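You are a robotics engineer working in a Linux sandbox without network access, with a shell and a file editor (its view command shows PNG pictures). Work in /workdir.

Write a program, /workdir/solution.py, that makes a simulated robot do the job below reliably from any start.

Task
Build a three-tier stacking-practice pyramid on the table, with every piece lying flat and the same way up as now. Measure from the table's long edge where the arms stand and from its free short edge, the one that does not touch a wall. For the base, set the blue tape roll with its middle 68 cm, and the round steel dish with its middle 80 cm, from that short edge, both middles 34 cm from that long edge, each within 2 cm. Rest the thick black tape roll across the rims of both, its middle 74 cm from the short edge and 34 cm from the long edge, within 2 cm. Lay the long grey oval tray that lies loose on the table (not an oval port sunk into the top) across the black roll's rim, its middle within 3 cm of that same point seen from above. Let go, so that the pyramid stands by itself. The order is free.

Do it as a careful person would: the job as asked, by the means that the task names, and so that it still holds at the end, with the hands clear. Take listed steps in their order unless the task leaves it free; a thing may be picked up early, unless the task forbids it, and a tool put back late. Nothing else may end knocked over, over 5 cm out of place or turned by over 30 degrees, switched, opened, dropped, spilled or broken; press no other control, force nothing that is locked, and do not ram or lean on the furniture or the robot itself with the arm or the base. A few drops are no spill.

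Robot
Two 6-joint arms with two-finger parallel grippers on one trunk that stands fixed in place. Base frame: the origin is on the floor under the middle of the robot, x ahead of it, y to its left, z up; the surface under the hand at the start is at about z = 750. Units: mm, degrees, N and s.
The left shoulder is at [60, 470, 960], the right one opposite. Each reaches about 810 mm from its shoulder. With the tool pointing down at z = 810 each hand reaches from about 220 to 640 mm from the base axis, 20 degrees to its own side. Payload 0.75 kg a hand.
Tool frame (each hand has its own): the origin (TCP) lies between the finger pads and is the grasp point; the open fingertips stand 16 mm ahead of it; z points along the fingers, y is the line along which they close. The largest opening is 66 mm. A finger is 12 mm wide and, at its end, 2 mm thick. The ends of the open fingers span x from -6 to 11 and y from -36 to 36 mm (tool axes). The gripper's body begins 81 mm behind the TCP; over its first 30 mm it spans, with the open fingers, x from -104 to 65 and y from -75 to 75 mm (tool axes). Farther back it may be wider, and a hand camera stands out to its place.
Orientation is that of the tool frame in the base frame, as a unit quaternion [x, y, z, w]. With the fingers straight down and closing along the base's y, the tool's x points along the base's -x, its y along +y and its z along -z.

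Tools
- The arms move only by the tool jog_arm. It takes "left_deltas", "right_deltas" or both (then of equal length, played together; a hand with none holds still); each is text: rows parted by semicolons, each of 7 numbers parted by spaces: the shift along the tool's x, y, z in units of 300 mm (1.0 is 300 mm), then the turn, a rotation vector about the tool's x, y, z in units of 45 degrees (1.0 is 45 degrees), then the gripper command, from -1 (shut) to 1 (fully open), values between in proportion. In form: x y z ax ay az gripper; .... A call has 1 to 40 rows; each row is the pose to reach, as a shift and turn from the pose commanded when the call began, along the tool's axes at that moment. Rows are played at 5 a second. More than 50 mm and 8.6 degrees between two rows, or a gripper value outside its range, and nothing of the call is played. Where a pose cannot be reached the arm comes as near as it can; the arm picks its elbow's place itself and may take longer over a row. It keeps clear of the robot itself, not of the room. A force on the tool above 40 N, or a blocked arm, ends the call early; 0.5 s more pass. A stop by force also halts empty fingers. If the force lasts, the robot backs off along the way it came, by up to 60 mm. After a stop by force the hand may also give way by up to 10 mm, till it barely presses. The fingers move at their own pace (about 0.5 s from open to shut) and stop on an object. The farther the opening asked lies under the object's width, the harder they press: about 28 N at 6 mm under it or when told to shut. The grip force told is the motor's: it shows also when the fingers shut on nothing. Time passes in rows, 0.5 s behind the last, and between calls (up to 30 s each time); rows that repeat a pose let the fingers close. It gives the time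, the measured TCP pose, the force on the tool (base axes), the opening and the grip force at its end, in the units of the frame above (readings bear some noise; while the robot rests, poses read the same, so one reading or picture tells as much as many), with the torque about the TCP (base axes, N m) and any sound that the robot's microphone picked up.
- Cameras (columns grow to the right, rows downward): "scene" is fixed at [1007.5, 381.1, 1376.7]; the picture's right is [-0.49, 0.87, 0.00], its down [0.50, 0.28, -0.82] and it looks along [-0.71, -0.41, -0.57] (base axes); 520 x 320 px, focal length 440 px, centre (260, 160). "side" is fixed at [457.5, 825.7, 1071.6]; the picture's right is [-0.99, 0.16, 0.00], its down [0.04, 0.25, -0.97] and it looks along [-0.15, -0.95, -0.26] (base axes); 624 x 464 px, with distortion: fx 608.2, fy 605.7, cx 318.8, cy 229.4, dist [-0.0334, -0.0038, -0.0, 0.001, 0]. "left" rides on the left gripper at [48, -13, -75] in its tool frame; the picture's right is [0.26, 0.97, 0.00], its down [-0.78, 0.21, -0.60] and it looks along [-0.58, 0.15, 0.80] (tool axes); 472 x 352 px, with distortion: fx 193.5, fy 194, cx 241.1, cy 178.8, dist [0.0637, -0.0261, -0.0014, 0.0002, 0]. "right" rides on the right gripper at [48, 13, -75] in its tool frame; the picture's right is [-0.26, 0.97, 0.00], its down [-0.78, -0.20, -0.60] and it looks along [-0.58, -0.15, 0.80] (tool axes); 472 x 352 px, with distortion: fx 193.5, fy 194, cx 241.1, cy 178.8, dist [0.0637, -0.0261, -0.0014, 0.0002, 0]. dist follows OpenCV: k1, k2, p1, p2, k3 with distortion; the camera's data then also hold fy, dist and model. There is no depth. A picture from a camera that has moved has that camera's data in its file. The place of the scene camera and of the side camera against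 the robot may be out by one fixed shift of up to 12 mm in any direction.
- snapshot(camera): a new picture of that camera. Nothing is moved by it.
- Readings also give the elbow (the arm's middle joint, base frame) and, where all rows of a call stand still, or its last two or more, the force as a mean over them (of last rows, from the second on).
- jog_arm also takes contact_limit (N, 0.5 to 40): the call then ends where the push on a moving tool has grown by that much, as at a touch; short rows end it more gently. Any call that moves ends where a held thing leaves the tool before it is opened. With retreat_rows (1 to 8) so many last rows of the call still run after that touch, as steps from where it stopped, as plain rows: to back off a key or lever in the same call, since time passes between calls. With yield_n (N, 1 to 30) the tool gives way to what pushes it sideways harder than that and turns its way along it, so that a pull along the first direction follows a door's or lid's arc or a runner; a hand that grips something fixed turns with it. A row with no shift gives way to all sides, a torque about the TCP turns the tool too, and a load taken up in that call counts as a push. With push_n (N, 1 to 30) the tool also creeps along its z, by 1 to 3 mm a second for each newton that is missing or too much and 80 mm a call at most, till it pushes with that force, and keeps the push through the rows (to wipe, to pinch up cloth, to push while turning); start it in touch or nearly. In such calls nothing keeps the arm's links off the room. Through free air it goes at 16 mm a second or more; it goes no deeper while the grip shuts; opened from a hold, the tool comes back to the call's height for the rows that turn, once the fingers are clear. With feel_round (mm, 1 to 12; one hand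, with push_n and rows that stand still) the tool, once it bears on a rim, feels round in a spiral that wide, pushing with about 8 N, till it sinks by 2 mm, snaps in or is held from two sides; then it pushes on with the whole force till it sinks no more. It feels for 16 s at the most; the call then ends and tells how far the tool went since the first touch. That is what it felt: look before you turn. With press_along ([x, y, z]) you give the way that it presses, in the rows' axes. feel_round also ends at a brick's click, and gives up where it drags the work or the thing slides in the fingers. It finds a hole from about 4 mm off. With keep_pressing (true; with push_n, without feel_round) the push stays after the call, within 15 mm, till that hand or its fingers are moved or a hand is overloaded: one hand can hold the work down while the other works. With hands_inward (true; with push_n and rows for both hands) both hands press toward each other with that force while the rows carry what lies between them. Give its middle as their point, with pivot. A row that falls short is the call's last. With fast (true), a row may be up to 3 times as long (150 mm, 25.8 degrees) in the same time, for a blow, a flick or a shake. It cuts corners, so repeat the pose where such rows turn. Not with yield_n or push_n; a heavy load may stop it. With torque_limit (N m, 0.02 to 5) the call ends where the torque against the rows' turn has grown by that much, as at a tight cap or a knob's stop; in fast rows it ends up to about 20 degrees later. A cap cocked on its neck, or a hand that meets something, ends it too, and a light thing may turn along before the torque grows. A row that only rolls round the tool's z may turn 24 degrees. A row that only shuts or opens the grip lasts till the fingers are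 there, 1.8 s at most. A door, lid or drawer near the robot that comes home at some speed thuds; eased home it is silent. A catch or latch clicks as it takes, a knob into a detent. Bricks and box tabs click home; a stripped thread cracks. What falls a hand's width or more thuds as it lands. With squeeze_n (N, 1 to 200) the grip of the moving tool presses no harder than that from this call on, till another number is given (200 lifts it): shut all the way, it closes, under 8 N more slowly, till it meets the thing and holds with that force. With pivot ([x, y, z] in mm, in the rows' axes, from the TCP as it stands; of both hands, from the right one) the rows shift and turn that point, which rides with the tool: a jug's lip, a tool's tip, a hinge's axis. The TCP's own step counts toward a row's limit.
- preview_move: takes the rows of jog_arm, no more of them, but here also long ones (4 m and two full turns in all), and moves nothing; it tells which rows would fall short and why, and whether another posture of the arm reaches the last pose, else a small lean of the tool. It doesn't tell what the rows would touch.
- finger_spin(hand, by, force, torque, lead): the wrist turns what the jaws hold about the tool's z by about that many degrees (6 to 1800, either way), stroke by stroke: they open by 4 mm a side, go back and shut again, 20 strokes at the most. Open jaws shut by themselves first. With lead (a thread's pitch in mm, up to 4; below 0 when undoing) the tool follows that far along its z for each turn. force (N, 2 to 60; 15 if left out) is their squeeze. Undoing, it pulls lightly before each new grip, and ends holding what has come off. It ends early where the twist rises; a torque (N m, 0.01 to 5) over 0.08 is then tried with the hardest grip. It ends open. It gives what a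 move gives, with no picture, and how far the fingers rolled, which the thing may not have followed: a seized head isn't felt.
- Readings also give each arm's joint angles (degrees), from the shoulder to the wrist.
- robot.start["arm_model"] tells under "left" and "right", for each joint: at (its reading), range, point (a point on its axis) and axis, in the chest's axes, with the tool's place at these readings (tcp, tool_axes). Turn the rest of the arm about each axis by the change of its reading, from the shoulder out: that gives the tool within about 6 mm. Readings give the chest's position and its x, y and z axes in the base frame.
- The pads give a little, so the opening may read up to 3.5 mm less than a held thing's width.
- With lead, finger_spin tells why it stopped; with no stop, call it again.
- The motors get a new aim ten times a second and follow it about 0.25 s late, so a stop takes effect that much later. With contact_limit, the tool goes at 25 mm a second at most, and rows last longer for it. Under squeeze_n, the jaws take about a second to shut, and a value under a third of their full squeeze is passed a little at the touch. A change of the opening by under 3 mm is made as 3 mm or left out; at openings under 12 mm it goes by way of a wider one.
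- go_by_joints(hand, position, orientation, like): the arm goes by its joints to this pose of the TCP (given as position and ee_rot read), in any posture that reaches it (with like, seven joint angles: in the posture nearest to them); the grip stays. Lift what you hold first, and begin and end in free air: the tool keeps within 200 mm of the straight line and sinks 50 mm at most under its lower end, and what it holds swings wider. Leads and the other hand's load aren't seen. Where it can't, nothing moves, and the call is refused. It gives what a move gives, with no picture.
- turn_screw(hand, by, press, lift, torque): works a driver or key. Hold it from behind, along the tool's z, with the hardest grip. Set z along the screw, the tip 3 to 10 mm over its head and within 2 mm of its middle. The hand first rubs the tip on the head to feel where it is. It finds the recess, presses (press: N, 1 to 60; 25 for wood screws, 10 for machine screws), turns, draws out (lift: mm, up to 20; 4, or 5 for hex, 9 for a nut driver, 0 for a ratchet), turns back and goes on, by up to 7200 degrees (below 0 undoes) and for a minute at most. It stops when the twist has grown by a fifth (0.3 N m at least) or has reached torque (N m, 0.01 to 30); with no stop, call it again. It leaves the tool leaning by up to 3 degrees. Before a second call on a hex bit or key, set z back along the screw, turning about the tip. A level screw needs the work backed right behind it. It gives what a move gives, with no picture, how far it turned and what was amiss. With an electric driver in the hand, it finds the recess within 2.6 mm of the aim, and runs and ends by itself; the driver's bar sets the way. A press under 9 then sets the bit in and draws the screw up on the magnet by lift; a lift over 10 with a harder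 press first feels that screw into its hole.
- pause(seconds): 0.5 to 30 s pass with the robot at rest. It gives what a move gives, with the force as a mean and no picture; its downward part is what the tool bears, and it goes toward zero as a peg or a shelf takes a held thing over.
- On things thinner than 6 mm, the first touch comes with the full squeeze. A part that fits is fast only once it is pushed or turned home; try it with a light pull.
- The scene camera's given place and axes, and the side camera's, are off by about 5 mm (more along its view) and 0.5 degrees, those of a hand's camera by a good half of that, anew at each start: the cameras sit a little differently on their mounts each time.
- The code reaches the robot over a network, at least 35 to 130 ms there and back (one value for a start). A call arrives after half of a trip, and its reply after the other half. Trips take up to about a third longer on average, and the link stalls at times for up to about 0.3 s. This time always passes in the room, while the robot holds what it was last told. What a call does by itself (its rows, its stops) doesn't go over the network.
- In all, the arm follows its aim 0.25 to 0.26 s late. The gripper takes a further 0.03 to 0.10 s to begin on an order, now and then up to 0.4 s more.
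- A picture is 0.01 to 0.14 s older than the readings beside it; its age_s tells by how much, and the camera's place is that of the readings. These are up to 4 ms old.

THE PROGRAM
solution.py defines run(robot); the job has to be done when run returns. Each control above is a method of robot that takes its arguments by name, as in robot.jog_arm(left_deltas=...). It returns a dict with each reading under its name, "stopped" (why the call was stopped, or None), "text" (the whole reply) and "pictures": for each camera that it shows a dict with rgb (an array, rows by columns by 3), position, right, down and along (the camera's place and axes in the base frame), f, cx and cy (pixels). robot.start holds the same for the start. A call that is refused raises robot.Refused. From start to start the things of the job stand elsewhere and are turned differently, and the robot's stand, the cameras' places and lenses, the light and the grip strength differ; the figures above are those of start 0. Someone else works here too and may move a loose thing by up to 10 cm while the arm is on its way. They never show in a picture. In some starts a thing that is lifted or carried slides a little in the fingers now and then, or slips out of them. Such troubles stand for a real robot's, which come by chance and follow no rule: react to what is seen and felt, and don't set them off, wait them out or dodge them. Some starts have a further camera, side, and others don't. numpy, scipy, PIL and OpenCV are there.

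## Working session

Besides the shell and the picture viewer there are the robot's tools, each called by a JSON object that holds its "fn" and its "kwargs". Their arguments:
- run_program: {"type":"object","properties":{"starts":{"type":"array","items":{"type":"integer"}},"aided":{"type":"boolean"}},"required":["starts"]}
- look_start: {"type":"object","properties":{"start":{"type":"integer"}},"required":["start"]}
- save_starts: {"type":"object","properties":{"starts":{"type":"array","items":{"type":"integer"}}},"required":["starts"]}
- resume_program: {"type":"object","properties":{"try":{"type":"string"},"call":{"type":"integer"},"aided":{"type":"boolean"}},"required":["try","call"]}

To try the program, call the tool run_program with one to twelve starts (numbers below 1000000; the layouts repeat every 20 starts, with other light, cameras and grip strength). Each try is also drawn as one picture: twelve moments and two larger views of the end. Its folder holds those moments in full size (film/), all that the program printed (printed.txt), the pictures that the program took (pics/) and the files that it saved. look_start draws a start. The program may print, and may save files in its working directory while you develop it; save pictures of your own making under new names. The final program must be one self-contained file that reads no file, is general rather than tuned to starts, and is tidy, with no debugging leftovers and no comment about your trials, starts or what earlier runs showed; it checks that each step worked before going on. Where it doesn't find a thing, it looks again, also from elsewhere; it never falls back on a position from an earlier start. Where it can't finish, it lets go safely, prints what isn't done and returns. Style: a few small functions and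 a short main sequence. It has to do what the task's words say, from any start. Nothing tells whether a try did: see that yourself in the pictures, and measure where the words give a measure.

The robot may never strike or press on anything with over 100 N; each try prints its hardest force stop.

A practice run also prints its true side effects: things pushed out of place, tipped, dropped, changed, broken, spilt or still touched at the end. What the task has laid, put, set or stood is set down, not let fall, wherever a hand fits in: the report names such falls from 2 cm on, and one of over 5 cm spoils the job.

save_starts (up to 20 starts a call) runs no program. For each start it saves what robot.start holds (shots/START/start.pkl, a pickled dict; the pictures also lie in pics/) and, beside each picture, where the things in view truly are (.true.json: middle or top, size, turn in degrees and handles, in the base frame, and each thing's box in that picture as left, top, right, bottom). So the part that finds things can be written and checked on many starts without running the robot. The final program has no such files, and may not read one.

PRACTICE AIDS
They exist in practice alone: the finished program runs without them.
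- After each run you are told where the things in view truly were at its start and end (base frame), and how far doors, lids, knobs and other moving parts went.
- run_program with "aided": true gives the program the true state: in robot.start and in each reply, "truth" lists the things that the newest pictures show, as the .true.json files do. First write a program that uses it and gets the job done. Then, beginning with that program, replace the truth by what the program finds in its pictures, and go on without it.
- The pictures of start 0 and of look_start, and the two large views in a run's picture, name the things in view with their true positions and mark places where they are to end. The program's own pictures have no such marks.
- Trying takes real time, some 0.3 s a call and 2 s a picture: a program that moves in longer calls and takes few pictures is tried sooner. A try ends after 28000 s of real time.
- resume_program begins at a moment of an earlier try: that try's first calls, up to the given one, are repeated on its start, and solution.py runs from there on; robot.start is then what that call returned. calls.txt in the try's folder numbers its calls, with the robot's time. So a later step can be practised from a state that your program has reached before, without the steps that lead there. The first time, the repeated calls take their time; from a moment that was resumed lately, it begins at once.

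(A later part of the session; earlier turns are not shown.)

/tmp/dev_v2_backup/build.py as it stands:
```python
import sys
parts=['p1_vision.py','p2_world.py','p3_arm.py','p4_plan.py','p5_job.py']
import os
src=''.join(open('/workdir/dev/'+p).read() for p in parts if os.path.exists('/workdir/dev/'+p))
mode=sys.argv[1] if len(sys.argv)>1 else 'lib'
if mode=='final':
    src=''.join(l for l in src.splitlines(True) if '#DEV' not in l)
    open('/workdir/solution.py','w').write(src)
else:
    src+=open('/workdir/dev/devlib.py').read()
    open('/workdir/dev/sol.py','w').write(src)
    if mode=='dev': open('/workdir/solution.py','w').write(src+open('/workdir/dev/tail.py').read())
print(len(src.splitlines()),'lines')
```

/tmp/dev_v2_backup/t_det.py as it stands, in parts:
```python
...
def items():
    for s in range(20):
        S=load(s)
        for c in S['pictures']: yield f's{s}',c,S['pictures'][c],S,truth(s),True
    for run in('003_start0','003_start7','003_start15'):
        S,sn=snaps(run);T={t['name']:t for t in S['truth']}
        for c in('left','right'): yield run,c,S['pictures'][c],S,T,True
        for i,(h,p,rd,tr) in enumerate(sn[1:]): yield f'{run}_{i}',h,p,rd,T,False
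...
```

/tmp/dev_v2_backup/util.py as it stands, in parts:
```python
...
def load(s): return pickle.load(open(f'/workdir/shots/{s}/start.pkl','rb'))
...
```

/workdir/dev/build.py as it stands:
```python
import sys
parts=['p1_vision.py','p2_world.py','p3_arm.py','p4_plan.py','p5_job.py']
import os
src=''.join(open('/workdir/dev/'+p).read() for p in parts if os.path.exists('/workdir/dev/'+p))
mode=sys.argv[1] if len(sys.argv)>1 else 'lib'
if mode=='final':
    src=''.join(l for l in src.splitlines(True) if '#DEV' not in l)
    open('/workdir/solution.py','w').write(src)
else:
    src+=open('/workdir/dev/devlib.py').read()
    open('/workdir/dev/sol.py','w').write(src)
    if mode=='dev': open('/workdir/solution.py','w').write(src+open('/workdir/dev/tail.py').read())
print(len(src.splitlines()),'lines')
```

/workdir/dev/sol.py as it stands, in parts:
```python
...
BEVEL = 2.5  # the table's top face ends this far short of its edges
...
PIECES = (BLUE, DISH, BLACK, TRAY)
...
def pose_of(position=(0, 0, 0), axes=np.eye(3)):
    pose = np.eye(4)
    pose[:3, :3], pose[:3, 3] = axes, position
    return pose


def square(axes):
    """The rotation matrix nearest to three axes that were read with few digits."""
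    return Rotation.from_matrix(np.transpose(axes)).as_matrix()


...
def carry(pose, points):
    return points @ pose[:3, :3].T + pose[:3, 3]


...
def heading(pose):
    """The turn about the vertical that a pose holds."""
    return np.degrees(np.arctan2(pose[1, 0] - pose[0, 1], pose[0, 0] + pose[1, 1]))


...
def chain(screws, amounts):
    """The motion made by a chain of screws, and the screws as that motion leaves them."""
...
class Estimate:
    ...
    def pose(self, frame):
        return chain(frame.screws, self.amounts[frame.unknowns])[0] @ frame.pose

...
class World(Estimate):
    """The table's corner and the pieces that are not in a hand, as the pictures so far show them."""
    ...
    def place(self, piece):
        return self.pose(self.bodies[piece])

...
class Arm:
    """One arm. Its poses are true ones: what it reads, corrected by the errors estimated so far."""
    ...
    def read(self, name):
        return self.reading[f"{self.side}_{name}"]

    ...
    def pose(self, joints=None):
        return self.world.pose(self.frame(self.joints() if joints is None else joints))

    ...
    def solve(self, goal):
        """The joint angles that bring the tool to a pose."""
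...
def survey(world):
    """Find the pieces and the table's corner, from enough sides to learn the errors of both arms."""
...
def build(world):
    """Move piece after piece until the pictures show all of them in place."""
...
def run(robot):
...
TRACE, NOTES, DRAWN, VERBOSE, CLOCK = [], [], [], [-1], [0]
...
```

{"fn": "run_program", "kwargs": {"starts": [7010,7022,7046,7067,7089,7112,7123,7145,7176,7198]}}

```text
start 7010: the program ran to its end; ended at 216 s after 152 calls; force stops 0; side effects: none; picture: runs/030_start7010/film.png
truly, at the start (base frame, mm): masking tape middle [396.0, 130.0, 762.0], turned 90.0 degrees; left table side top [600.0, 60.0, 750.0], turned -90.0 degrees; steel parts dish middle [367.0, -150.0, 762.0], turned -90.0 degrees; duct tape middle [257.0, 146.0, 774.0], turned 102.0 degrees; left cable port cover middle [241.0, -111.0, 761.0], turned -90.0 degrees; slotted screw middle [457.0, 350.0, 787.0], turned to 1080.0 degrees (shut 0.0, open 1080.0); screw practice block middle [457.0, 400.0, 767.0], turned -90.0 degrees
truly, at the end (base frame, mm): masking tape middle [543.0, 123.0, 762.0], turned 109.0 degrees; left table side top [600.0, 60.0, 750.0], turned -90.0 degrees; steel parts dish middle [541.0, 5.0, 762.0], turned -84.0 degrees; duct tape middle [538.0, 63.0, 799.0], turned 145.0 degrees; left cable port cover middle [543.0, 58.0, 834.0], turned -44.0 degrees; slotted screw middle [457.0, 350.0, 787.0], turned to 1080.0 degrees (shut 0.0, open 1080.0); big cross-head screw middle [457.0, 450.0, 788.0], turned to 1080.0 degrees (shut 0.0, open 1080.0); screw practice block middle [457.0, 400.0, 767.0], turned -90.0 degrees; steel stud plate middle [400.0, 650.0, 762.0], turned -90.0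 degrees
truly, parts that move: slotted screw turns from 0 (shut) to 1080 (open) degrees: 1080 at the start, 1080 to 1080 on the way, 1080 at the end; big cross-head screw turns from 0 (shut) to 1080 (open) degrees: 1080 at the start, 1080 to 1080 on the way, 1080 at the end; battery tester slider slides from 0 (shut) to 16 (open) mm: -0 at the start, -0 to -0 on the way, -0 at the end
Looking again: the oval tray is not where it was.
The pyramid stands.

start 7022: the program ran to its end; ended at 206 s after 139 calls; force stops 0; side effects: none; picture: runs/030_start7022/film.png
truly, at the start (base frame, mm): masking tape middle [295.0, 250.0, 762.0], turned 83.0 degrees; left table side top [600.0, 60.0, 750.0], turned -90.0 degrees; steel parts dish middle [532.0, -124.0, 762.0], turned -2.0 degrees; duct tape middle [262.0, 85.0, 774.0], turned -33.0 degrees; left cable port cover middle [235.0, -138.0, 761.0], turned -90.0 degrees; slotted screw middle [517.0, 350.0, 787.0], turned to 1080.0 degrees (shut 0.0, open 1080.0); small cross-head screw middle [517.0, 400.0, 787.0], turned to 1080.0 degrees (shut 0.0, open 1080.0); screw practice block middle [517.0, 400.0, 767.0], turned -90.0 degrees; big cross-head screw middle [517.0, 450.0, 788.0], turned to 1080.0 degrees (shut 0.0, open 1080.0)
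truly, at the end (base frame, mm): masking tape middle [541.0, 122.0, 762.0], turned 115.0 degrees; left table side top [600.0, 60.0, 750.0], turned -90.0 degrees; steel parts dish middle [540.0, 0.0, 762.0], turned -8.0 degrees; duct tape middle [540.0, 61.0, 799.0], turned -36.0 degrees; left cable port cover middle [545.0, 65.0, 834.0], turned -30.0 degrees; small cross-head screw middle [517.0, 400.0, 787.0], turned to 1080.0 degrees (shut 0.0, open 1080.0); slotted screw middle [517.0, 350.0, 787.0], turned to 1080.0 degrees (shut 0.0, open 1080.0); big cross-head screw middle [517.0, 450.0, 788.0], turned to 1080.0 degrees (shut 0.0, open 1080.0); screw practice block middle [517.0, 400.0, 767.0], turned -90.0 degrees; steel stud plate middle [400.0, 650.0, 762.0], turned -90.0 degrees
truly, parts that move: slotted screw turns from 0 (shut) to 1080 (open) degrees: 1080 at the start, 1080 to 1080 on the way, 1080 at the end; small cross-head screw turns from 0 (shut) to 1080 (open) degrees: 1080 at the start, 1080 to 1080 on the way, 1080 at the end; big cross-head screw turns from 0 (shut) to 1080 (open) degrees: 1080 at the start, 1080 to 1080 on the way, 1080 at the end; battery tester slider slides from 0 (shut) to 16 (open) mm: -0 at the start, -0 to -0 on the way, -0 at the end
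Looking again: the steel dish is not where it was.
The pyramid stands.

start 7046: the program ran to its end; ended at 194 s after 140 calls; force stops 0; side effects: none; picture: runs/030_start7046/film.png
truly, at the start (base frame, mm): masking tape middle [370.0, 268.0, 762.0], turned -90.0 degrees; left table side top [550.0, 10.0, 750.0], turned -90.0 degrees; steel parts dish middle [532.0, -66.0, 762.0], turned 76.0 degrees; duct tape middle [276.0, 108.0, 774.0], turned 5.0 degrees; left cable port cover middle [218.0, -70.0, 761.0], turned -90.0 degrees; screw practice block middle [520.0, 428.0, 767.0], turned -90.0 degrees
truly, at the end (base frame, mm): masking tape middle [493.0, 73.0, 762.0], turned -86.0 degrees; left table side top [550.0, 10.0, 750.0], turned -90.0 degrees; steel parts dish middle [490.0, -49.0, 762.0], turned 74.0 degrees; duct tape middle [490.0, 16.0, 799.0], turned 36.0 degrees; left cable port cover middle [489.0, 12.0, 834.0], turned -1.0 degrees; right wing nut middle [350.0, 570.0, 771.0], turned -90.0 degrees; screw practice block middle [520.0, 428.0, 767.0], turned -90.0 degrees; steel stud plate middle [350.0, 600.0, 762.0], turned -90.0 degrees; left wing nut middle [350.0, 630.0, 771.0], turned -90.0 degrees; battery tester slider middle [525.0, 652.0, 778.0], slid to -0.0 (shut 0.0, open 16.0); battery tester middle [550.0, 620.0, 765.0], turned -90.0 degrees
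truly, parts that move: big cross-head screw turns from 0 (shut) to 1080 (open) degrees: 1080 at the start, 1080 to 1080 on the way, 1080 at the end; battery tester slider slides from 0 (shut) to 16 (open) mm: -0 at the start, -0 to -0 on the way, -0 at the end; test box switch turns from -9 (shut) to 9 (open) degrees: -9 at the start, -9 to -9 on the way, -9 at the end; slotted screw turns from 0 (shut) to 1080 (open) degrees: 1080 at the start, 1080 to 1080 on the way, 1080 at the end; small cross-head screw turns from 0 (shut) to 1080 (open) degrees: 1080 at the start, 1080 to 1080 on the way, 1080 at the end
Looking again: the black tape roll is not where it was.
The pyramid stands.

start 7067: the program ran to its end; ended at 297 s after 205 calls; force stops 0; side effects: none; picture: runs/030_start7067/film.png
truly, at the start (base frame, mm): masking tape middle [480.0, 93.0, 762.0], turned -13.0 degrees; left table side top [650.0, 110.0, 750.0], turned -90.0 degrees; steel parts dish middle [530.0, -178.0, 762.0], turned -90.0 degrees; duct tape middle [314.0, 57.0, 774.0], turned 11.0 degrees; left cable port cover middle [303.0, -189.0, 761.0], turned -90.0 degrees; screw practice block middle [620.0, 372.0, 767.0], turned -90.0 degrees
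truly, at the end (base frame, mm): masking tape middle [594.0, 177.0, 762.0], turned -15.0 degrees; left table side top [650.0, 110.0, 750.0], turned -90.0 degrees; steel parts dish middle [590.0, 53.0, 762.0], turned -109.0 degrees; duct tape middle [591.0, 117.0, 799.0], turned 10.0 degrees; left cable port cover middle [593.0, 115.0, 834.0], turned 166.0 degrees; slotted screw middle [620.0, 322.0, 787.0], turned to 1080.0 degrees (shut 0.0, open 1080.0); screw practice block middle [620.0, 372.0, 767.0], turned -90.0 degrees; right wing nut middle [450.0, 670.0, 771.0], turned -90.0 degrees
truly, parts that move: big cross-head screw turns from 0 (shut) to 1080 (open) degrees: 1080 at the start, 1080 to 1080 on the way, 1080 at the end; battery tester slider slides from 0 (shut) to 16 (open) mm: -0 at the start, -0 to -0 on the way, -0 at the end; slotted screw turns from 0 (shut) to 1080 (open) degrees: 1080 at the start, 1080 to 1080 on the way, 1080 at the end; test box switch turns from -9 (shut) to 9 (open) degrees: -9 at the start, -9 to -9 on the way, -9 at the end; small cross-head screw turns from 0 (shut) to 1080 (open) degrees: 1080 at the start, 1080 to 1080 on the way, 1080 at the end; top drawer unit drawer slides from 0 (shut) to 455 (open) mm: 0 at the start, 0 to 0 on the way, 0 at the end
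Looking again: the oval tray is not where it was.
The pyramid stands.

start 7089: the program ran to its end; ended at 218 s after 147 calls; force stops 0; side effects: none; picture: runs/030_start7089/film.png
truly, at the start (base frame, mm): masking tape middle [267.0, 324.0, 762.0], turned 177.0 degrees; left table side top [600.0, 60.0, 750.0], turned -90.0 degrees; steel parts dish middle [384.0, -150.0, 762.0], turned -90.0 degrees; duct tape middle [330.0, 63.0, 774.0], turned -13.0 degrees; left cable port cover middle [256.0, -229.0, 761.0], turned -90.0 degrees; screw practice block middle [474.0, 400.0, 767.0], turned -90.0 degrees; big cross-head screw middle [474.0, 450.0, 788.0], turned to 1080.0 degrees (shut 0.0, open 1080.0); right wing nut middle [400.0, 620.0, 771.0], turned -90.0 degrees; steel stud plate middle [400.0, 650.0, 762.0], turned -90.0 degrees
truly, at the end (base frame, mm): masking tape middle [542.0, 120.0, 762.0], turned -169.0 degrees; left table side top [600.0, 60.0, 750.0], turned -90.0 degrees; steel parts dish middle [537.0, -4.0, 762.0], turned -93.0 degrees; duct tape middle [542.0, 61.0, 799.0], turned -14.0 degrees; left cable port cover middle [543.0, 60.0, 834.0], turned -138.0 degrees; big cross-head screw middle [474.0, 450.0, 788.0], turned to 1080.0 degrees (shut 0.0, open 1080.0); screw practice block middle [474.0, 400.0, 767.0], turned -90.0 degrees; right wing nut middle [400.0, 620.0, 771.0], turned -90.0 degrees; steel stud plate middle [400.0, 650.0, 762.0], turned -90.0 degrees; left wing nut middle [400.0, 680.0, 771.0], turned -90.0 degrees
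truly, parts that move: big cross-head screw turns from 0 (shut) to 1080 (open) degrees: 1080 at the start, 1080 to 1080 on the way, 1080 at the end; battery tester slider slides from 0 (shut) to 16 (open) mm: -0 at the start, -0 to -0 on the way, -0 at the end; slotted screw turns from 0 (shut) to 1080 (open) degrees: 1080 at the start, 1080 to 1080 on the way, 1080 at the end; small cross-head screw turns from 0 (shut) to 1080 (open) degrees: 1080 at the start, 1080 to 1080 on the way, 1080 at the end
The pyramid stands.

start 7112: the program ran to its end; ended at 222 s after 157 calls; force stops 0; side effects: none; picture: runs/030_start7112/film.png
truly, at the start (base frame, mm): masking tape middle [341.0, 179.0, 762.0], turned 102.0 degrees; left table side top [550.0, 10.0, 750.0], turned -90.0 degrees; steel parts dish middle [376.0, -200.0, 762.0], turned -90.0 degrees; duct tape middle [274.0, -11.0, 774.0], turned -24.0 degrees; left cable port cover middle [254.0, -203.0, 761.0], turned -90.0 degrees; slotted screw middle [466.0, 300.0, 787.0], turned to 1080.0 degrees (shut 0.0, open 1080.0); screw practice block middle [466.0, 350.0, 767.0], turned -90.0 degrees; big cross-head screw middle [466.0, 400.0, 788.0], turned to 1080.0 degrees (shut 0.0, open 1080.0)
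truly, at the end (base frame, mm): masking tape middle [493.0, 70.0, 762.0], turned 84.0 degrees; left table side top [550.0, 10.0, 750.0], turned -90.0 degrees; steel parts dish middle [489.0, -48.0, 762.0], turned -43.0 degrees; duct tape middle [492.0, 12.0, 799.0], turned -23.0 degrees; left cable port cover middle [490.0, 9.0, 834.0], turned -151.0 degrees; big cross-head screw middle [466.0, 400.0, 788.0], turned to 1080.0 degrees (shut 0.0, open 1080.0); slotted screw middle [466.0, 300.0, 787.0], turned to 1080.0 degrees (shut 0.0, open 1080.0); screw practice block middle [466.0, 350.0, 767.0], turned -90.0 degrees; steel stud plate middle [350.0, 600.0, 762.0], turned -90.0 degrees; battery tester slider middle [525.0, 652.0, 778.0], slid to -0.0 (shut 0.0, open 16.0); battery tester middle [550.0, 620.0, 765.0], turned -90.0 degrees
truly, parts that move: slotted screw turns from 0 (shut) to 1080 (open) degrees: 1080 at the start, 1080 to 1080 on the way, 1080 at the end; big cross-head screw turns from 0 (shut) to 1080 (open) degrees: 1080 at the start, 1080 to 1080 on the way, 1080 at the end; battery tester slider slides from 0 (shut) to 16 (open) mm: -0 at the start, -0 to -0 on the way, -0 at the end; small cross-head screw turns from 0 (shut) to 1080 (open) degrees: 1080 at the start, 1080 to 1080 on the way, 1080 at the end
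Looking again: the right arm was stopped in row 6 (right hand): the held thing left the tool; the commanded pose is now the measured one.
The pyramid stands.

start 7123: the program ran to its end; ended at 213 s after 146 calls; force stops 0; side effects: none; picture: runs/030_start7123/film.png
truly, at the start (base frame, mm): masking tape middle [385.0, 272.0, 762.0], turned -102.0 degrees; left table side top [550.0, 10.0, 750.0], turned -90.0 degrees; steel parts dish middle [430.0, -130.0, 762.0], turned -90.0 degrees; duct tape middle [331.0, 108.0, 774.0], turned -178.0 degrees; left cable port cover middle [219.0, -22.0, 761.0], turned -90.0 degrees; screw practice block middle [520.0, 420.0, 767.0], turned -90.0 degrees
truly, at the end (base frame, mm): masking tape middle [497.0, 72.0, 762.0], turned -100.0 degrees; left table side top [550.0, 10.0, 750.0], turned -90.0 degrees; steel parts dish middle [495.0, -52.0, 762.0], turned -90.0 degrees; duct tape middle [495.0, 12.0, 799.0], turned 177.0 degrees; left cable port cover middle [496.0, 11.0, 834.0], turned -1.0 degrees; screw practice block middle [520.0, 420.0, 767.0], turned -90.0 degrees; steel stud plate middle [350.0, 600.0, 762.0], turned -90.0 degrees; battery tester slider middle [525.0, 653.0, 778.0], slid to -0.0 (shut 0.0, open 16.0); battery tester middle [550.0, 620.0, 765.0], turned -90.0 degrees
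truly, parts that move: big cross-head screw turns from 0 (shut) to 1080 (open) degrees: 1080 at the start, 1080 to 1080 on the way, 1080 at the end; battery tester slider slides from 0 (shut) to 16 (open) mm: -0 at the start, -0 to -0 on the way, -0 at the end; test box switch turns from -9 (shut) to 9 (open) degrees: -9 at the start, -9 to -9 on the way, -9 at the end; slotted screw turns from 0 (shut) to 1080 (open) degrees: 1080 at the start, 1080 to 1080 on the way, 1080 at the end; small cross-head screw turns from 0 (shut) to 1080 (open) degrees: 1080 at the start, 1080 to 1080 on the way, 1080 at the end
Looking again: the left arm was stopped in row 7 (left hand): the held thing left the tool; the commanded pose is now the measured one.
The pyramid stands.

start 7145: the program ran to its end; ended at 214 s after 150 calls; force stops 0; side effects: none; picture: runs/030_start7145/film.png
truly, at the start (base frame, mm): masking tape middle [260.0, 240.0, 762.0], turned -90.0 degrees; left table side top [550.0, 60.0, 750.0], turned -90.0 degrees; steel parts dish middle [418.0, -134.0, 762.0], turned 75.0 degrees; duct tape middle [245.0, 51.0, 774.0], turned -107.0 degrees; left cable port cover middle [281.0, -208.0, 761.0], turned -90.0 degrees; slotted screw middle [410.0, 350.0, 787.0], turned to 1080.0 degrees (shut 0.0, open 1080.0); screw practice block middle [410.0, 400.0, 767.0], turned -90.0 degrees; big cross-head screw middle [410.0, 450.0, 788.0], turned to 1080.0 degrees (shut 0.0, open 1080.0)
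truly, at the end (base frame, mm): masking tape middle [495.0, 121.0, 762.0], turned -74.0 degrees; left table side top [550.0, 60.0, 750.0], turned -90.0 degrees; steel parts dish middle [495.0, 2.0, 762.0], turned 34.0 degrees; duct tape middle [495.0, 62.0, 799.0], turned -61.0 degrees; left cable port cover middle [493.0, 59.0, 834.0], turned -133.0 degrees; slotted screw middle [410.0, 350.0, 787.0], turned to 1080.0 degrees (shut 0.0, open 1080.0); big cross-head screw middle [410.0, 450.0, 788.0], turned to 1080.0 degrees (shut 0.0, open 1080.0); screw practice block middle [410.0, 400.0, 767.0], turned -90.0 degrees; steel stud plate middle [350.0, 650.0, 762.0], turned -90.0 degrees; big cross-head screwdriver middle [445.0, -725.0, 760.0], turned -72.0 degrees
truly, parts that move: slotted screw turns from 0 (shut) to 1080 (open) degrees: 1080 at the start, 1080 to 1080 on the way, 1080 at the end; big cross-head screw turns from 0 (shut) to 1080 (open) degrees: 1080 at the start, 1080 to 1080 on the way, 1080 at the end; small cross-head screw turns from 0 (shut) to 1080 (open) degrees: 1080 at the start, 1080 to 1080 on the way, 1080 at the end; battery tester slider slides from 0 (shut) to 16 (open) mm: -0 at the start, -0 to -0 on the way, -0 at the end; left tray link turns from 0 (shut) to 120 (open) degrees: 120 at the start, 120 to 120 on the way, 120 at the end
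Looking again: the steel dish is not where it was.
The pyramid stands.

start 7176: the program ran to its end; ended at 207 s after 139 calls; force stops 0; side effects: none; picture: runs/030_start7176/film.png
truly, at the start (base frame, mm): masking tape middle [370.0, 249.0, 762.0], turned -90.0 degrees; left table side top [550.0, 10.0, 750.0], turned -90.0 degrees; steel parts dish middle [449.0, -60.0, 762.0], turned -102.0 degrees; duct tape middle [257.0, 86.0, 774.0], turned -143.0 degrees; left cable port cover middle [222.0, -155.0, 761.0], turned -90.0 degrees; screw practice block middle [520.0, 409.0, 767.0], turned -90.0 degrees; big cross-head screw middle [520.0, 459.0, 788.0], turned to 1080.0 degrees (shut 0.0, open 1080.0); right wing nut middle [350.0, 570.0, 771.0], turned -90.0 degrees
truly, at the end (base frame, mm): masking tape middle [501.0, 61.0, 762.0], turned -87.0 degrees; left table side top [550.0, 10.0, 750.0], turned -90.0 degrees; steel parts dish middle [501.0, -59.0, 762.0], turned -101.0 degrees; duct tape middle [500.0, 0.0, 799.0], turned -169.0 degrees; left cable port cover middle [500.0, 2.0, 834.0], turned -150.0 degrees; big cross-head screw middle [520.0, 459.0, 788.0], turned to 1080.0 degrees (shut 0.0, open 1080.0); right wing nut middle [350.0, 570.0, 771.0], turned -90.0 degrees; screw practice block middle [520.0, 409.0, 767.0], turned -90.0 degrees; steel stud plate middle [350.0, 600.0, 762.0], turned -90.0 degrees; left wing nut middle [350.0, 630.0, 771.0], turned -90.0 degrees; battery tester slider middle [525.0, 653.0, 778.0], slid to -0.0 (shut 0.0, open 16.0); battery tester middle [550.0, 620.0, 765.0], turned -90.0 degrees
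truly, parts that move: big cross-head screw turns from 0 (shut) to 1080 (open) degrees: 1080 at the start, 1080 to 1080 on the way, 1080 at the end; battery tester slider slides from 0 (shut) to 16 (open) mm: -0 at the start, -0 to -0 on the way, -0 at the end; test box switch turns from -9 (shut) to 9 (open) degrees: -9 at the start, -9 to -9 on the way, -9 at the end; slotted screw turns from 0 (shut) to 1080 (open) degrees: 1080 at the start, 1080 to 1080 on the way, 1080 at the end; small cross-head screw turns from 0 (shut) to 1080 (open) degrees: 1080 at the start, 1080 to 1080 on the way, 1080 at the end
Looking again: the blue tape roll is not where it was.
The pyramid stands.

start 7198: the program ran to its end; ended at 184 s after 130 calls; force stops 0; side effects: none; picture: runs/030_start7198/film.png
truly, at the start (base frame, mm): masking tape middle [276.0, 260.0, 762.0], turned -92.0 degrees; left table side top [500.0, 110.0, 750.0], turned -90.0 degrees; steel parts dish middle [391.0, -81.0, 762.0], turned 84.0 degrees; duct tape middle [279.0, 65.0, 774.0], turned 99.0 degrees; left cable port cover middle [246.0, -203.0, 761.0], turned -90.0 degrees; screw practice block middle [470.0, 387.0, 767.0], turned -90.0 degrees; big cross-head screw middle [470.0, 437.0, 788.0], turned to 1080.0 degrees (shut 0.0, open 1080.0); right wing nut middle [300.0, 670.0, 771.0], turned -90.0 degrees
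truly, at the end (base frame, mm): masking tape middle [442.0, 175.0, 762.0], turned -91.0 degrees; left table side top [500.0, 110.0, 750.0], turned -90.0 degrees; steel parts dish middle [444.0, 52.0, 762.0], turned 70.0 degrees; duct tape middle [444.0, 111.0, 799.0], turned 98.0 degrees; left cable port cover middle [442.0, 112.0, 834.0], turned -134.0 degrees; small cross-head screw middle [470.0, 387.0, 787.0], turned to 1080.0 degrees (shut 0.0, open 1080.0); slotted screw middle [470.0, 337.0, 787.0], turned to 1080.0 degrees (shut 0.0, open 1080.0); screw practice block middle [470.0, 387.0, 767.0], turned -90.0 degrees; right wing nut middle [300.0, 670.0, 771.0], turned -90.0 degrees; big cross-head screwdriver middle [395.0, -675.0, 760.0], turned -72.0 degrees; steel stud plate middle [300.0, 700.0, 762.0], turned -90.0 degrees; left wing nut middle [300.0, 730.0, 771.0], turned -90.0 degrees
truly, parts that move: big cross-head screw turns from 0 (shut) to 1080 (open) degrees: 1080 at the start, 1080 to 1080 on the way, 1080 at the end; left tray link turns from 0 (shut) to 120 (open) degrees: 120 at the start, 120 to 120 on the way, 120 at the end; toolbox latch turns from 0 (shut) to 160 (open) degrees: 160 at the start, 160 to 160 on the way, 160 at the end; battery tester slider slides from 0 (shut) to 16 (open) mm: -0 at the start, -0 to -0 on the way, -0 at the end; test box switch turns from -9 (shut) to 9 (open) degrees: -9 at the start, -9 to -9 on the way, -9 at the end; small cross-head screw turns from 0 (shut) to 1080 (open) degrees: 1080 at the start, 1080 to 1080 on the way, 1080 at the end; slotted screw turns from 0 (shut) to 1080 (open) degrees: 1080 at the start, 1080 to 1080 on the way, 1080 at the end
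The pyramid stands.
```

```bash
cd /workdir && python dev/build.py dev; cat dev/errs.py | head -40
```

```text
1133 lines
import pickle,glob,numpy as np,sys,re
np.set_printoptions(precision=1,suppress=True,linewidth=200)
N={'masking tape':60,'steel parts dish':-60,'duct tape':0,'left cable port cover':0};E=[];D=[]
for pat in sys.argv[1:]:
  for f in sorted(glob.glob('/workdir/runs/%s/log.pkl'%pat)):
    s,l=pickle.load(open(f,'rb'));T={}
    for r in [s]+[e[2] for e in l]:
        for t in r.get('truth') or ():T[t['name']]=t
    top=T['left table side']['top']
    E.append([np.array(T[n]['centre'][:2])-[top[0]-60,top[1]+y] for n,y in N.items()])
    last=[x for x in open(f.replace('log.pkl','notes.txt')) if 'state' in x][-1]
    D.append(np.mean([np.array(m.split(),float) for m in re.findall(r'd\[(.*?)\]',last)],0))
E=np.array(E);D=np.array(D);print(len(E),'mean',E.mean(0).ravel(),'sd',E.std(0).ravel(),'max',np.linalg.norm(E,axis=2).max(0));print('estimate - truth',D.mean(0),D.std(0))
```

{"fn": "run_program", "kwargs": {"starts": [7176], "aided": true}}

```text
start 7176: the program ran to its end; ended at 181 s after 125 calls; force stops 0; side effects: none; picture: runs/031_start7176/film.png
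truly, at the start (base frame, mm): masking tape middle [370.0, 249.0, 762.0], turned -90.0 degrees; left table side top [550.0, 10.0, 750.0], turned -90.0 degrees; steel parts dish middle [449.0, -60.0, 762.0], turned -102.0 degrees; duct tape middle [257.0, 86.0, 774.0], turned -143.0 degrees; left cable port cover middle [222.0, -155.0, 761.0], turned -90.0 degrees; screw practice block middle [520.0, 409.0, 767.0], turned -90.0 degrees; big cross-head screw middle [520.0, 459.0, 788.0], turned to 1080.0 degrees (shut 0.0, open 1080.0); right wing nut middle [350.0, 570.0, 771.0], turned -90.0 degrees
truly, at the end (base frame, mm): masking tape middle [489.0, 72.0, 762.0], turned -90.0 degrees; left table side top [550.0, 10.0, 750.0], turned -90.0 degrees; steel parts dish middle [487.0, -53.0, 762.0], turned -100.0 degrees; duct tape middle [488.0, 9.0, 799.0], turned -145.0 degrees; left cable port cover middle [488.0, 7.0, 834.0], turned -151.0 degrees; big cross-head screw middle [520.0, 459.0, 788.0], turned to 1080.0 degrees (shut 0.0, open 1080.0); right wing nut middle [350.0, 570.0, 771.0], turned -90.0 degrees; screw practice block middle [520.0, 409.0, 767.0], turned -90.0 degrees; steel stud plate middle [350.0, 600.0, 762.0], turned -90.0 degrees; left wing nut middle [350.0, 630.0, 771.0], turned -90.0 degrees; battery tester slider middle [525.0, 653.0, 778.0], slid to -0.0 (shut 0.0, open 16.0); battery tester middle [550.0, 620.0, 765.0], turned -90.0 degrees
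truly, parts that move: big cross-head screw turns from 0 (shut) to 1080 (open) degrees: 1080 at the start, 1080 to 1080 on the way, 1080 at the end; battery tester slider slides from 0 (shut) to 16 (open) mm: -0 at the start, -0 to -0 on the way, -0 at the end; test box switch turns from -9 (shut) to 9 (open) degrees: -9 at the start, -9 to -9 on the way, -9 at the end; slotted screw turns from 0 (shut) to 1080 (open) degrees: 1080 at the start, 1080 to 1080 on the way, 1080 at the end; small cross-head screw turns from 0 (shut) to 1080 (open) degrees: 1080 at the start, 1080 to 1080 on the way, 1080 at the end
The pyramid stands.
calls 125 cpu 8
```

```bash
cd /workdir && cp dev/final_v4.py solution.py; cat runs/030_start7176/pics/003_right.json; echo; cat runs/031_start7176/pics/003_right.json; echo; cat runs/030_start7176/pics/000_scene.json; echo; cat runs/031_start7176/pics/000_scene.json; echo; ls runs/030_start7176/pics | grep png | tr '\n' ' '; grep -v "  go\| load \|carried\|at grasp\|shut" runs/031_start7176/notes.txt | cut -c1-180
```

```text
{"position": [284.2, -145.8, 1120.6], "right": [0.2553, 0.9655, -0.0504], "down": [0.868, -0.206, 0.4518], "along": [0.4259, -0.1592, -0.8907], "f": 193.5, "cx": 241.1, "cy": 178.8, "fy": 194.0, "dist": [0.0637, -0.0261, -0.0014, 0.0002, 0], "model": "radial", "age_s": 0.05}
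{"position": [284.2, -145.8, 1120.6], "right": [0.2553, 0.9655, -0.0504], "down": [0.868, -0.206, 0.4518], "along": [0.4259, -0.1592, -0.8907], "f": 193.5, "cx": 241.1, "cy": 178.8, "fy": 194.0, "dist": [0.0637, -0.0261, -0.0014, 0.0002, 0], "model": "radial", "age_s": 0.05}
{"position": [1053.4, -200.0, 1370.6], "right": [0.272, 0.9623, 0.0], "down": [0.6097, -0.1724, -0.7737], "along": [-0.7445, 0.2105, -0.6336], "f": 350.8, "cx": 260.0, "cy": 160.0, "age_s": 0.032}
{"position": [1053.4, -200.0, 1370.6], "right": [0.272, 0.9623, 0.0], "down": [0.6097, -0.1724, -0.7737], "along": [-0.7445, 0.2105, -0.6336], "f": 350.8, "cx": 260.0, "cy": 160.0, "age_s": 0.032}
000_left.png 000_right.png 000_scene.png 000_side.png 001_scene.png 003_right.png 006_right.png 008_right.png 011_right.png 013_left.png 016_left.png 018_left.png 021_left.png 023_left.png 026_left.png 028_left.png 031_left.png 035_scene.png 038_left.png 040_left.png 045_left.png 048_scene.png 051_left.png 053_left.png 057_left.png 060_left.png 063_left.png 065_scene.png 066_left.png 073_left.png 076_scene.png 078_right.png 081_right.png 085_right.png 089_right.png 092_scene.png 093_right.png 099_right.png 101_scene.png 103_right.png 106_right.png 110_right.png 115_right.png 117_right.png 120_right.png 123_scene.png 124_right.png 129_right.png 132_scene.png 134_right.png 136_right.png 141_right.png 144_right.png 147_right.png 151_right.png 154_scene.png 155_right.png 161_right.png 164_scene.png [1] new body oval tray [ 216.7 -154.2  750. ] tilt 0.1 flat score 1.00 least 0.65 sur 5
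[1] new body black tape roll [256.3  83.4 750. ] tilt 0.3 flat score 0.83 least 0.65 sur 7
[1] new body steel dish [449.7 -62.9 750.1] tilt 0.3 flat score 1.00 least 0.65 sur 3
[1] new body blue tape roll [373.4 244.7 750. ] tilt 0.2 flat score 0.97 least 0.65 sur 5
[25] corner guess [153. 746.]
[28] state oval  [-265 -164  -73] t0 d[3 1 0] | black [-233   75  -26] t0 d[ 1 -1 -1] | steel [-41  -9   0] t0 d[0 1 0] | blue  [-119  177    0] t0 d[ 1 -2  1]
[28] plan blue tape roll left cost 13 tilt 0 at [-18.3  43.5] turn -0 r [345.1 546.7] to [490.6  66.9 750. ]
[50] state oval  [-265 -165  -73] t0 d[3 0 0] | black [-232   74  -26] t0 d[ 1 -3 -1] | steel [-41 -10   0] t0 d[0 0 0] | blue  [0 0 0] t0 d[ 1 -1  1]
[50] plan steel dish right cost 4 tilt 14 at [-47.3 -13.7] turn -0 r [481.2 513.5] to [489.9 -51.8 750. ]
[72] state oval  [-265 -165  -73] t0 d[3 0 0] | black [-232   73  -26] t1 d[ 1 -3 -1] | blue  [0 0 0] t0 d[ 0 -2  0] | steel [-3 -3  0] t0 d[0 0 0]
[72] plan black tape roll left cost 38 tilt 20 at [14. 46.] turn -0 r [358.4 551.2] to [489.7   8.7 775. ]
[98] state oval  [-265 -166  -73] t0 d[ 3 -1  0] | blue  [-1  0  0] t0 d[ 0 -2  0] | steel [-3 -4  1] t0 d[ 0 -1  0] | black [-2 -3 -1] t0 d[ 0 -2  0]
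[98] plan oval tray right cost 68 tilt 30 at [ -2.8 -26.2] turn -60 r [294.4 538.7] to [490.3   9.6 823. ]
[125] state blue  [-1 -1  0] t0 d[ 0 -3  0] | steel [-3 -4  1] t0 d[ 0 -1  1] | black [-3 -2 -1] t0 d[-1 -1 -1] | oval  [-3 -5  0] t0 d[-1 -2  0]
```

```bash
cd /workdir/dev && cat > repics.py <<'E'
"""Replay a run without a log from its saved pictures; the arm's readings are rebuilt from the cameras' poses.
usage: repics.py RUN RUN_WITH_LOG_OF_SAME_START"""
import sys,pickle,glob,json,os
import numpy as np, sol
from PIL import Image
from sol import *
start,_=pickle.load(open(f'/workdir/runs/{sys.argv[2]}/log.pkl','rb'))
pics=[]
for f in sorted(glob.glob(f'/workdir/runs/{sys.argv[1]}/pics/*.png')):
    n=os.path.basename(f)[:-4]
    if n.startswith('000'): continue
    p=json.load(open(f[:-4]+'.json')); p['rgb']=np.array(Image.open(f).convert('RGB')); pics.append((int(n[:3]),n[4:],p))
def cam(p): return pose_of(p['position'],square([p[k] for k in ('right','down','along')]))
class R0: pass
R0.start=start; W0=World(R0); ARM={a.side:a for a in W0.arms}
MOUNT={s:np.linalg.inv(a.pose())@cam(start['pictures'][s]) for s,a in ARM.items()}
class End(BaseException): pass
class R:
    class Refused(Exception): pass
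    def __init__(s): s.start=start; s.i=0
    def snapshot(s,camera):
        if s.i>=len(pics) or pics[s.i][1]!=camera: print('diverged at',pics[s.i][:2] if s.i<len(pics) else 'end',camera); raise End
        n,c,p=pics[s.i]; s.i+=1; sol.CLOCK[0]=n
        return {'pictures':{c:p}}
robot=R()
def setj(arm,j):
    r=dict(arm.reading); J=np.zeros(7); J[arm.JOINTS]=j; r[arm.side+'_joint angles']=J
    m=start['arm_model'][arm.side]; e=np.array(m['point'][3])+start['chest position']
    r[arm.side+'_elbow']=carry(chain(arm.screws[:2],(j-arm.rest)[:2])[0],e); arm.reading=r
def step(arm,aim): setj(arm,aim); opening(arm)
def opening(arm):
    r=dict(arm.reading); r[arm.side+'_opening']=arm.opening or (17 if arm.last==52 else 2); r[arm.side+'_wrist_force']=[0,0,0]; arm.reading=r
def set_opening(arm,o): arm.last=arm.opening; arm.opening=o; opening(arm)
v0=Arm.view
def view(arm):
    if robot.i<len(pics) and pics[robot.i][1]==arm.side:
        a=ARM[arm.side]; a.limits=a.limits*3
        setj(arm,a.solve(cam(pics[robot.i][2])@np.linalg.inv(MOUNT[arm.side])))
    return v0(arm)
Arm.step,Arm.set_opening,Arm.view=step,set_opening,view
s0=World.study
def study(w,view,but=None):
    f=s0(w,view,but)
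    if w.corner:
        C=np.linalg.inv(w.pose(w.corner))
        print(sol.CLOCK[0],'corner',w.pose(w.corner)[:2,3],'%.2f'%heading(w.pose(w.corner)),' '.join('%s%s%s'%(p.name[:3],'*' if p in f else '',(C@w.place(p))[:2,3]) for p in PIECES if p in w.bodies),'sur',np.array(sol.TRACE).round())
    sol.TRACE.clear()
    return f
World.study=study
sol.VERBOSE[0]=-1
try: sol.run(robot)
except End: pass
ims=[cv2.resize(im,(472,352)) for im in sol.DRAWN]; ims+=[0*ims[0]]*(-len(ims)%8)
for k in range(0,len(ims),8): cv2.imwrite('/tmp/r%d.jpg'%(k//8),np.vstack([np.hstack(ims[k+4*r:k+4*r+4]) for r in range(2)])[...,::-1])
print([n for n in sol.NOTES if 'new body' in n][4:])
E
python build.py lib >/dev/null; python repics.py 030_start7176 031_start7176 | cut -c1-200 | head -40; echo "true rel. corner: blue 220,-501  dish 299,-810  black 107,-664  tray 72,-905"
```

```text
Stopped: the right hand cannot reach its aim. Not in place: blue tape roll, steel dish, black tape roll, oval tray.
[]
true rel. corner: blue 220,-501  dish 299,-810  black 107,-664  tray 72,-905
```

```bash
cd /workdir/dev && sed -i 's/a.limits=a.limits\*3/a.limits=np.array([[-999,999]]*6)/' repics.py && python - <<'E'
s=open('repics.py').read()
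s=s.replace("try: sol.run(robot)","try: w=World(robot); survey(w); build(w)")
open('repics.py','w').write(s)
E
python repics.py 030_start7176 031_start7176 2>&1 | cut -c1-200 | head -40; echo "true rel. corner: blue 220,-501  dish 299,-810  black 107,-664  tray 72,-905"
```

```text
35 corner [156.9 738.3] 0.02 blu*[ 213.9 -496.2] ste*[ 290.8 -802.4] bla*[  99.9 -657.2] ova*[  66.2 -895.6] sur [26. 18. 11. 16.  6.  6.  4.  4.]
38 corner [157.4 738.7] 0.04 blu*[ 213.4 -496.8] ste[ 290.2 -803. ] bla[  99.3 -657.6] ova[  65.4 -896.1] sur [4.]
40 corner [157.4 738.7] 0.04 blu[ 213.4 -496.8] ste[ 290.2 -803. ] bla[  99.3 -657.6] ova[  65.4 -896.1] sur []
Looking again: the blue tape roll is not where it was.
45 corner [157.4 739. ] 0.04 blu*[ 291.  -505.5] ste[ 290.1 -803.3] bla[  99.3 -657.9] ova[  65.4 -896.4] sur [1173.    3.]
48 corner [157.2 739. ] 0.04 blu*[ 291.4 -505.6] ste*[ 290.1 -803.4] bla*[  99.3 -658. ] ova*[  65.4 -896.5] sur [6. 6. 3. 4.]
51 corner [157.2 739.1] 0.04 blu*[ 291.5 -505.8] ste[ 290.1 -803.5] bla[  99.2 -658.1] ova[  65.4 -896.6] sur [3.]
53 corner [157.1 739.2] 0.04 blu*[ 291.5 -505.7] ste[ 290.2 -803.5] bla[  99.3 -658.1] ova[  65.5 -896.7] sur [4.]
57 corner [157.  739.1] 0.04 blu*[ 291.5 -505.6] ste[ 290.3 -803.5] bla[  99.4 -658.1] ova[  65.6 -896.7] sur [4.]
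60 corner [157.  739.1] 0.04 ste[ 290.3 -803.5] bla[  99.4 -658.1] ova[  65.6 -896.7] sur []
63 corner [157.  739.1] 0.04 ste[ 290.3 -803.5] bla[  99.4 -658.1] ova[  65.6 -896.7] sur []
65 corner [157.  739.1] 0.04 ste*[ 290.3 -803.5] bla[  99.4 -658.1] ova*[  65.7 -896.7] sur [5. 4.]
66 corner [157.  739.1] 0.04 ste[ 290.3 -803.5] bla[  99.4 -658.1] ova[  65.7 -896.7] sur []
73 corner [156.2 739.8] 0.05 blu*[ 343.  -684.4] ste[ 290.6 -803.6] bla[  99.8 -658.2] ova[  66.1 -896.9] sur [7.]
76 corner [156.  739.7] 0.05 blu*[ 342.8 -683.4] ste*[ 290.6 -803.8] bla*[  99.8 -658.3] ova*[  66.2 -897. ] sur [6. 6. 3. 4.]
78 corner [156.1 740.1] 0.05 blu*[ 342.  -683.2] ste*[ 290.8 -804. ] bla*[  99.9 -658.5] ova[  66.3 -897.3] sur [12.  4.  5.]
81 corner [155.6 740.2] 0.05 blu[ 342.  -683.2] ste*[ 290.8 -804. ] bla*[  99.9 -658.5] ova[  66.4 -897.3] sur [7. 3.]
85 corner [155.5 740.1] 0.05 blu[ 342.  -683.3] ste*[ 290.8 -804. ] bla[  99.8 -658.5] ova[  66.2 -897.3] sur [11.]
89 corner [155.5 740.1] 0.05 blu[ 342.  -683.3] bla[  99.8 -658.5] ova[  66.2 -897.3] sur []
92 corner [155.6 740.2] 0.05 blu*[ 342.  -683.5] bla*[  99.8 -658.7] ova*[  66.3 -897.5] sur [6. 6. 4.]
93 corner [155.6 740.2] 0.05 blu[ 342.  -683.5] bla[  99.8 -658.7] ova[  66.3 -897.5] sur []
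99 corner [155.3 740.5] 0.04 blu*[ 342.  -683.8] ste*[ 341.8 -802.9] bla*[  99.9 -658.7] ova[  66.5 -897.5] sur [4. 4. 3.]
101 corner [155.3 740.4] 0.04 blu*[ 342.1 -683.5] ste*[ 342.1 -802.8] bla*[  99.8 -658.7] ova*[  66.4 -897.5] sur [6. 5. 4. 5.]
diverged at (103, 'right') left
['[45] new body blue tape roll [448.8 233.8 749.9] tilt 0.1 flat score 0.62 least 0.72 sur 3']
true rel. corner: blue 220,-501  dish 299,-810  black 107,-664  tray 72,-905
```

```bash
cd /workdir/dev && python - <<'E'
s=open('repics.py').read()
s=s.replace("sol.VERBOSE[0]=-1\n","""sol.VERBOSE[0]=-1
EDGE=[]
a0=World.accept
def accept(w,view,body,marks,limit=30):
    ok=a0(w,view,body,marks,limit)
    if body is w.corner and len(EDGE)<8:
        print('  edge',(abs(marks.points[:,:2])>BEVEL).sum(0),'sur %.0f'%sol.TRACE[-1],ok,w.pose(w.corner)[:3,3],'from',view.pose[:3,3])
        im=cv2.resize((255*(view.rgb/255.)**.7).astype(np.uint8),None,fx=1,fy=1)
        for u in marks.pixels: cv2.circle(im,tuple(int(v) for v in np.round(u)),1,(255,0,0),-1)
        EDGE.append(cv2.resize(im,(472,352)))
    return ok
World.accept=accept
""")
s+="""print([n for n in sol.NOTES if 'corner' in n])
EDGE+=[0*EDGE[0]]*(8-len(EDGE)); cv2.imwrite('/tmp/edge.png',np.vstack([np.hstack(EDGE[4*r:4*r+4]) for r in range(2)])[...,::-1])
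"""
open('repics.py','w').write(s)
E
python repics.py 031_start7176 031_start7176 2>&1 | grep "edge\|guess\|^35" | cut -c1-200; echo; python repics.py 030_start7176 031_start7176 2>&1 | grep "edge\|guess\|^35" | cut -c1-200
```

```text
  edge [22 10] sur 1 True [153.5 745.  750. ] from [ 361.5  600.2 1105.5]
  edge [34  9] sur 2 True [152.7 745.3 750. ] from [ 317.7  501.7 1118.1]
  edge [24  7] sur 2 True [151.8 748.1 750. ] from [ 317.3  389.2 1158.1]
35 corner [151.9 747.9] -0.13 blu*[ 221.  -503.6] ste*[ 299.9 -808.9] bla*[ 108.  -665.6] ova*[  76. -904.] sur [1. 2. 2. 5. 6. 4. 4.]
['[31] corner guess [153. 746.]']

  edge [14  7] sur 26 True [160.5 736.  750. ] from [333.7 614.1 999.4]
  edge [21  8] sur 18 True [162.9 732.1 750. ] from [ 363.8  604.  1100.2]
  edge [33  8] sur 11 True [160.  733.5 750. ] from [ 317.1  505.9 1114.4]
  edge [24  7] sur 16 True [157.1 738.4 750. ] from [ 316.7  393.  1154.1]
35 corner [156.9 738.3] 0.02 blu*[ 213.9 -496.2] ste*[ 290.8 -802.4] bla*[  99.9 -657.2] ova*[  66.2 -895.6] sur [26. 18. 11. 16.  6.  6.  4.  4.]
['[31] corner guess [150. 746.]']
```

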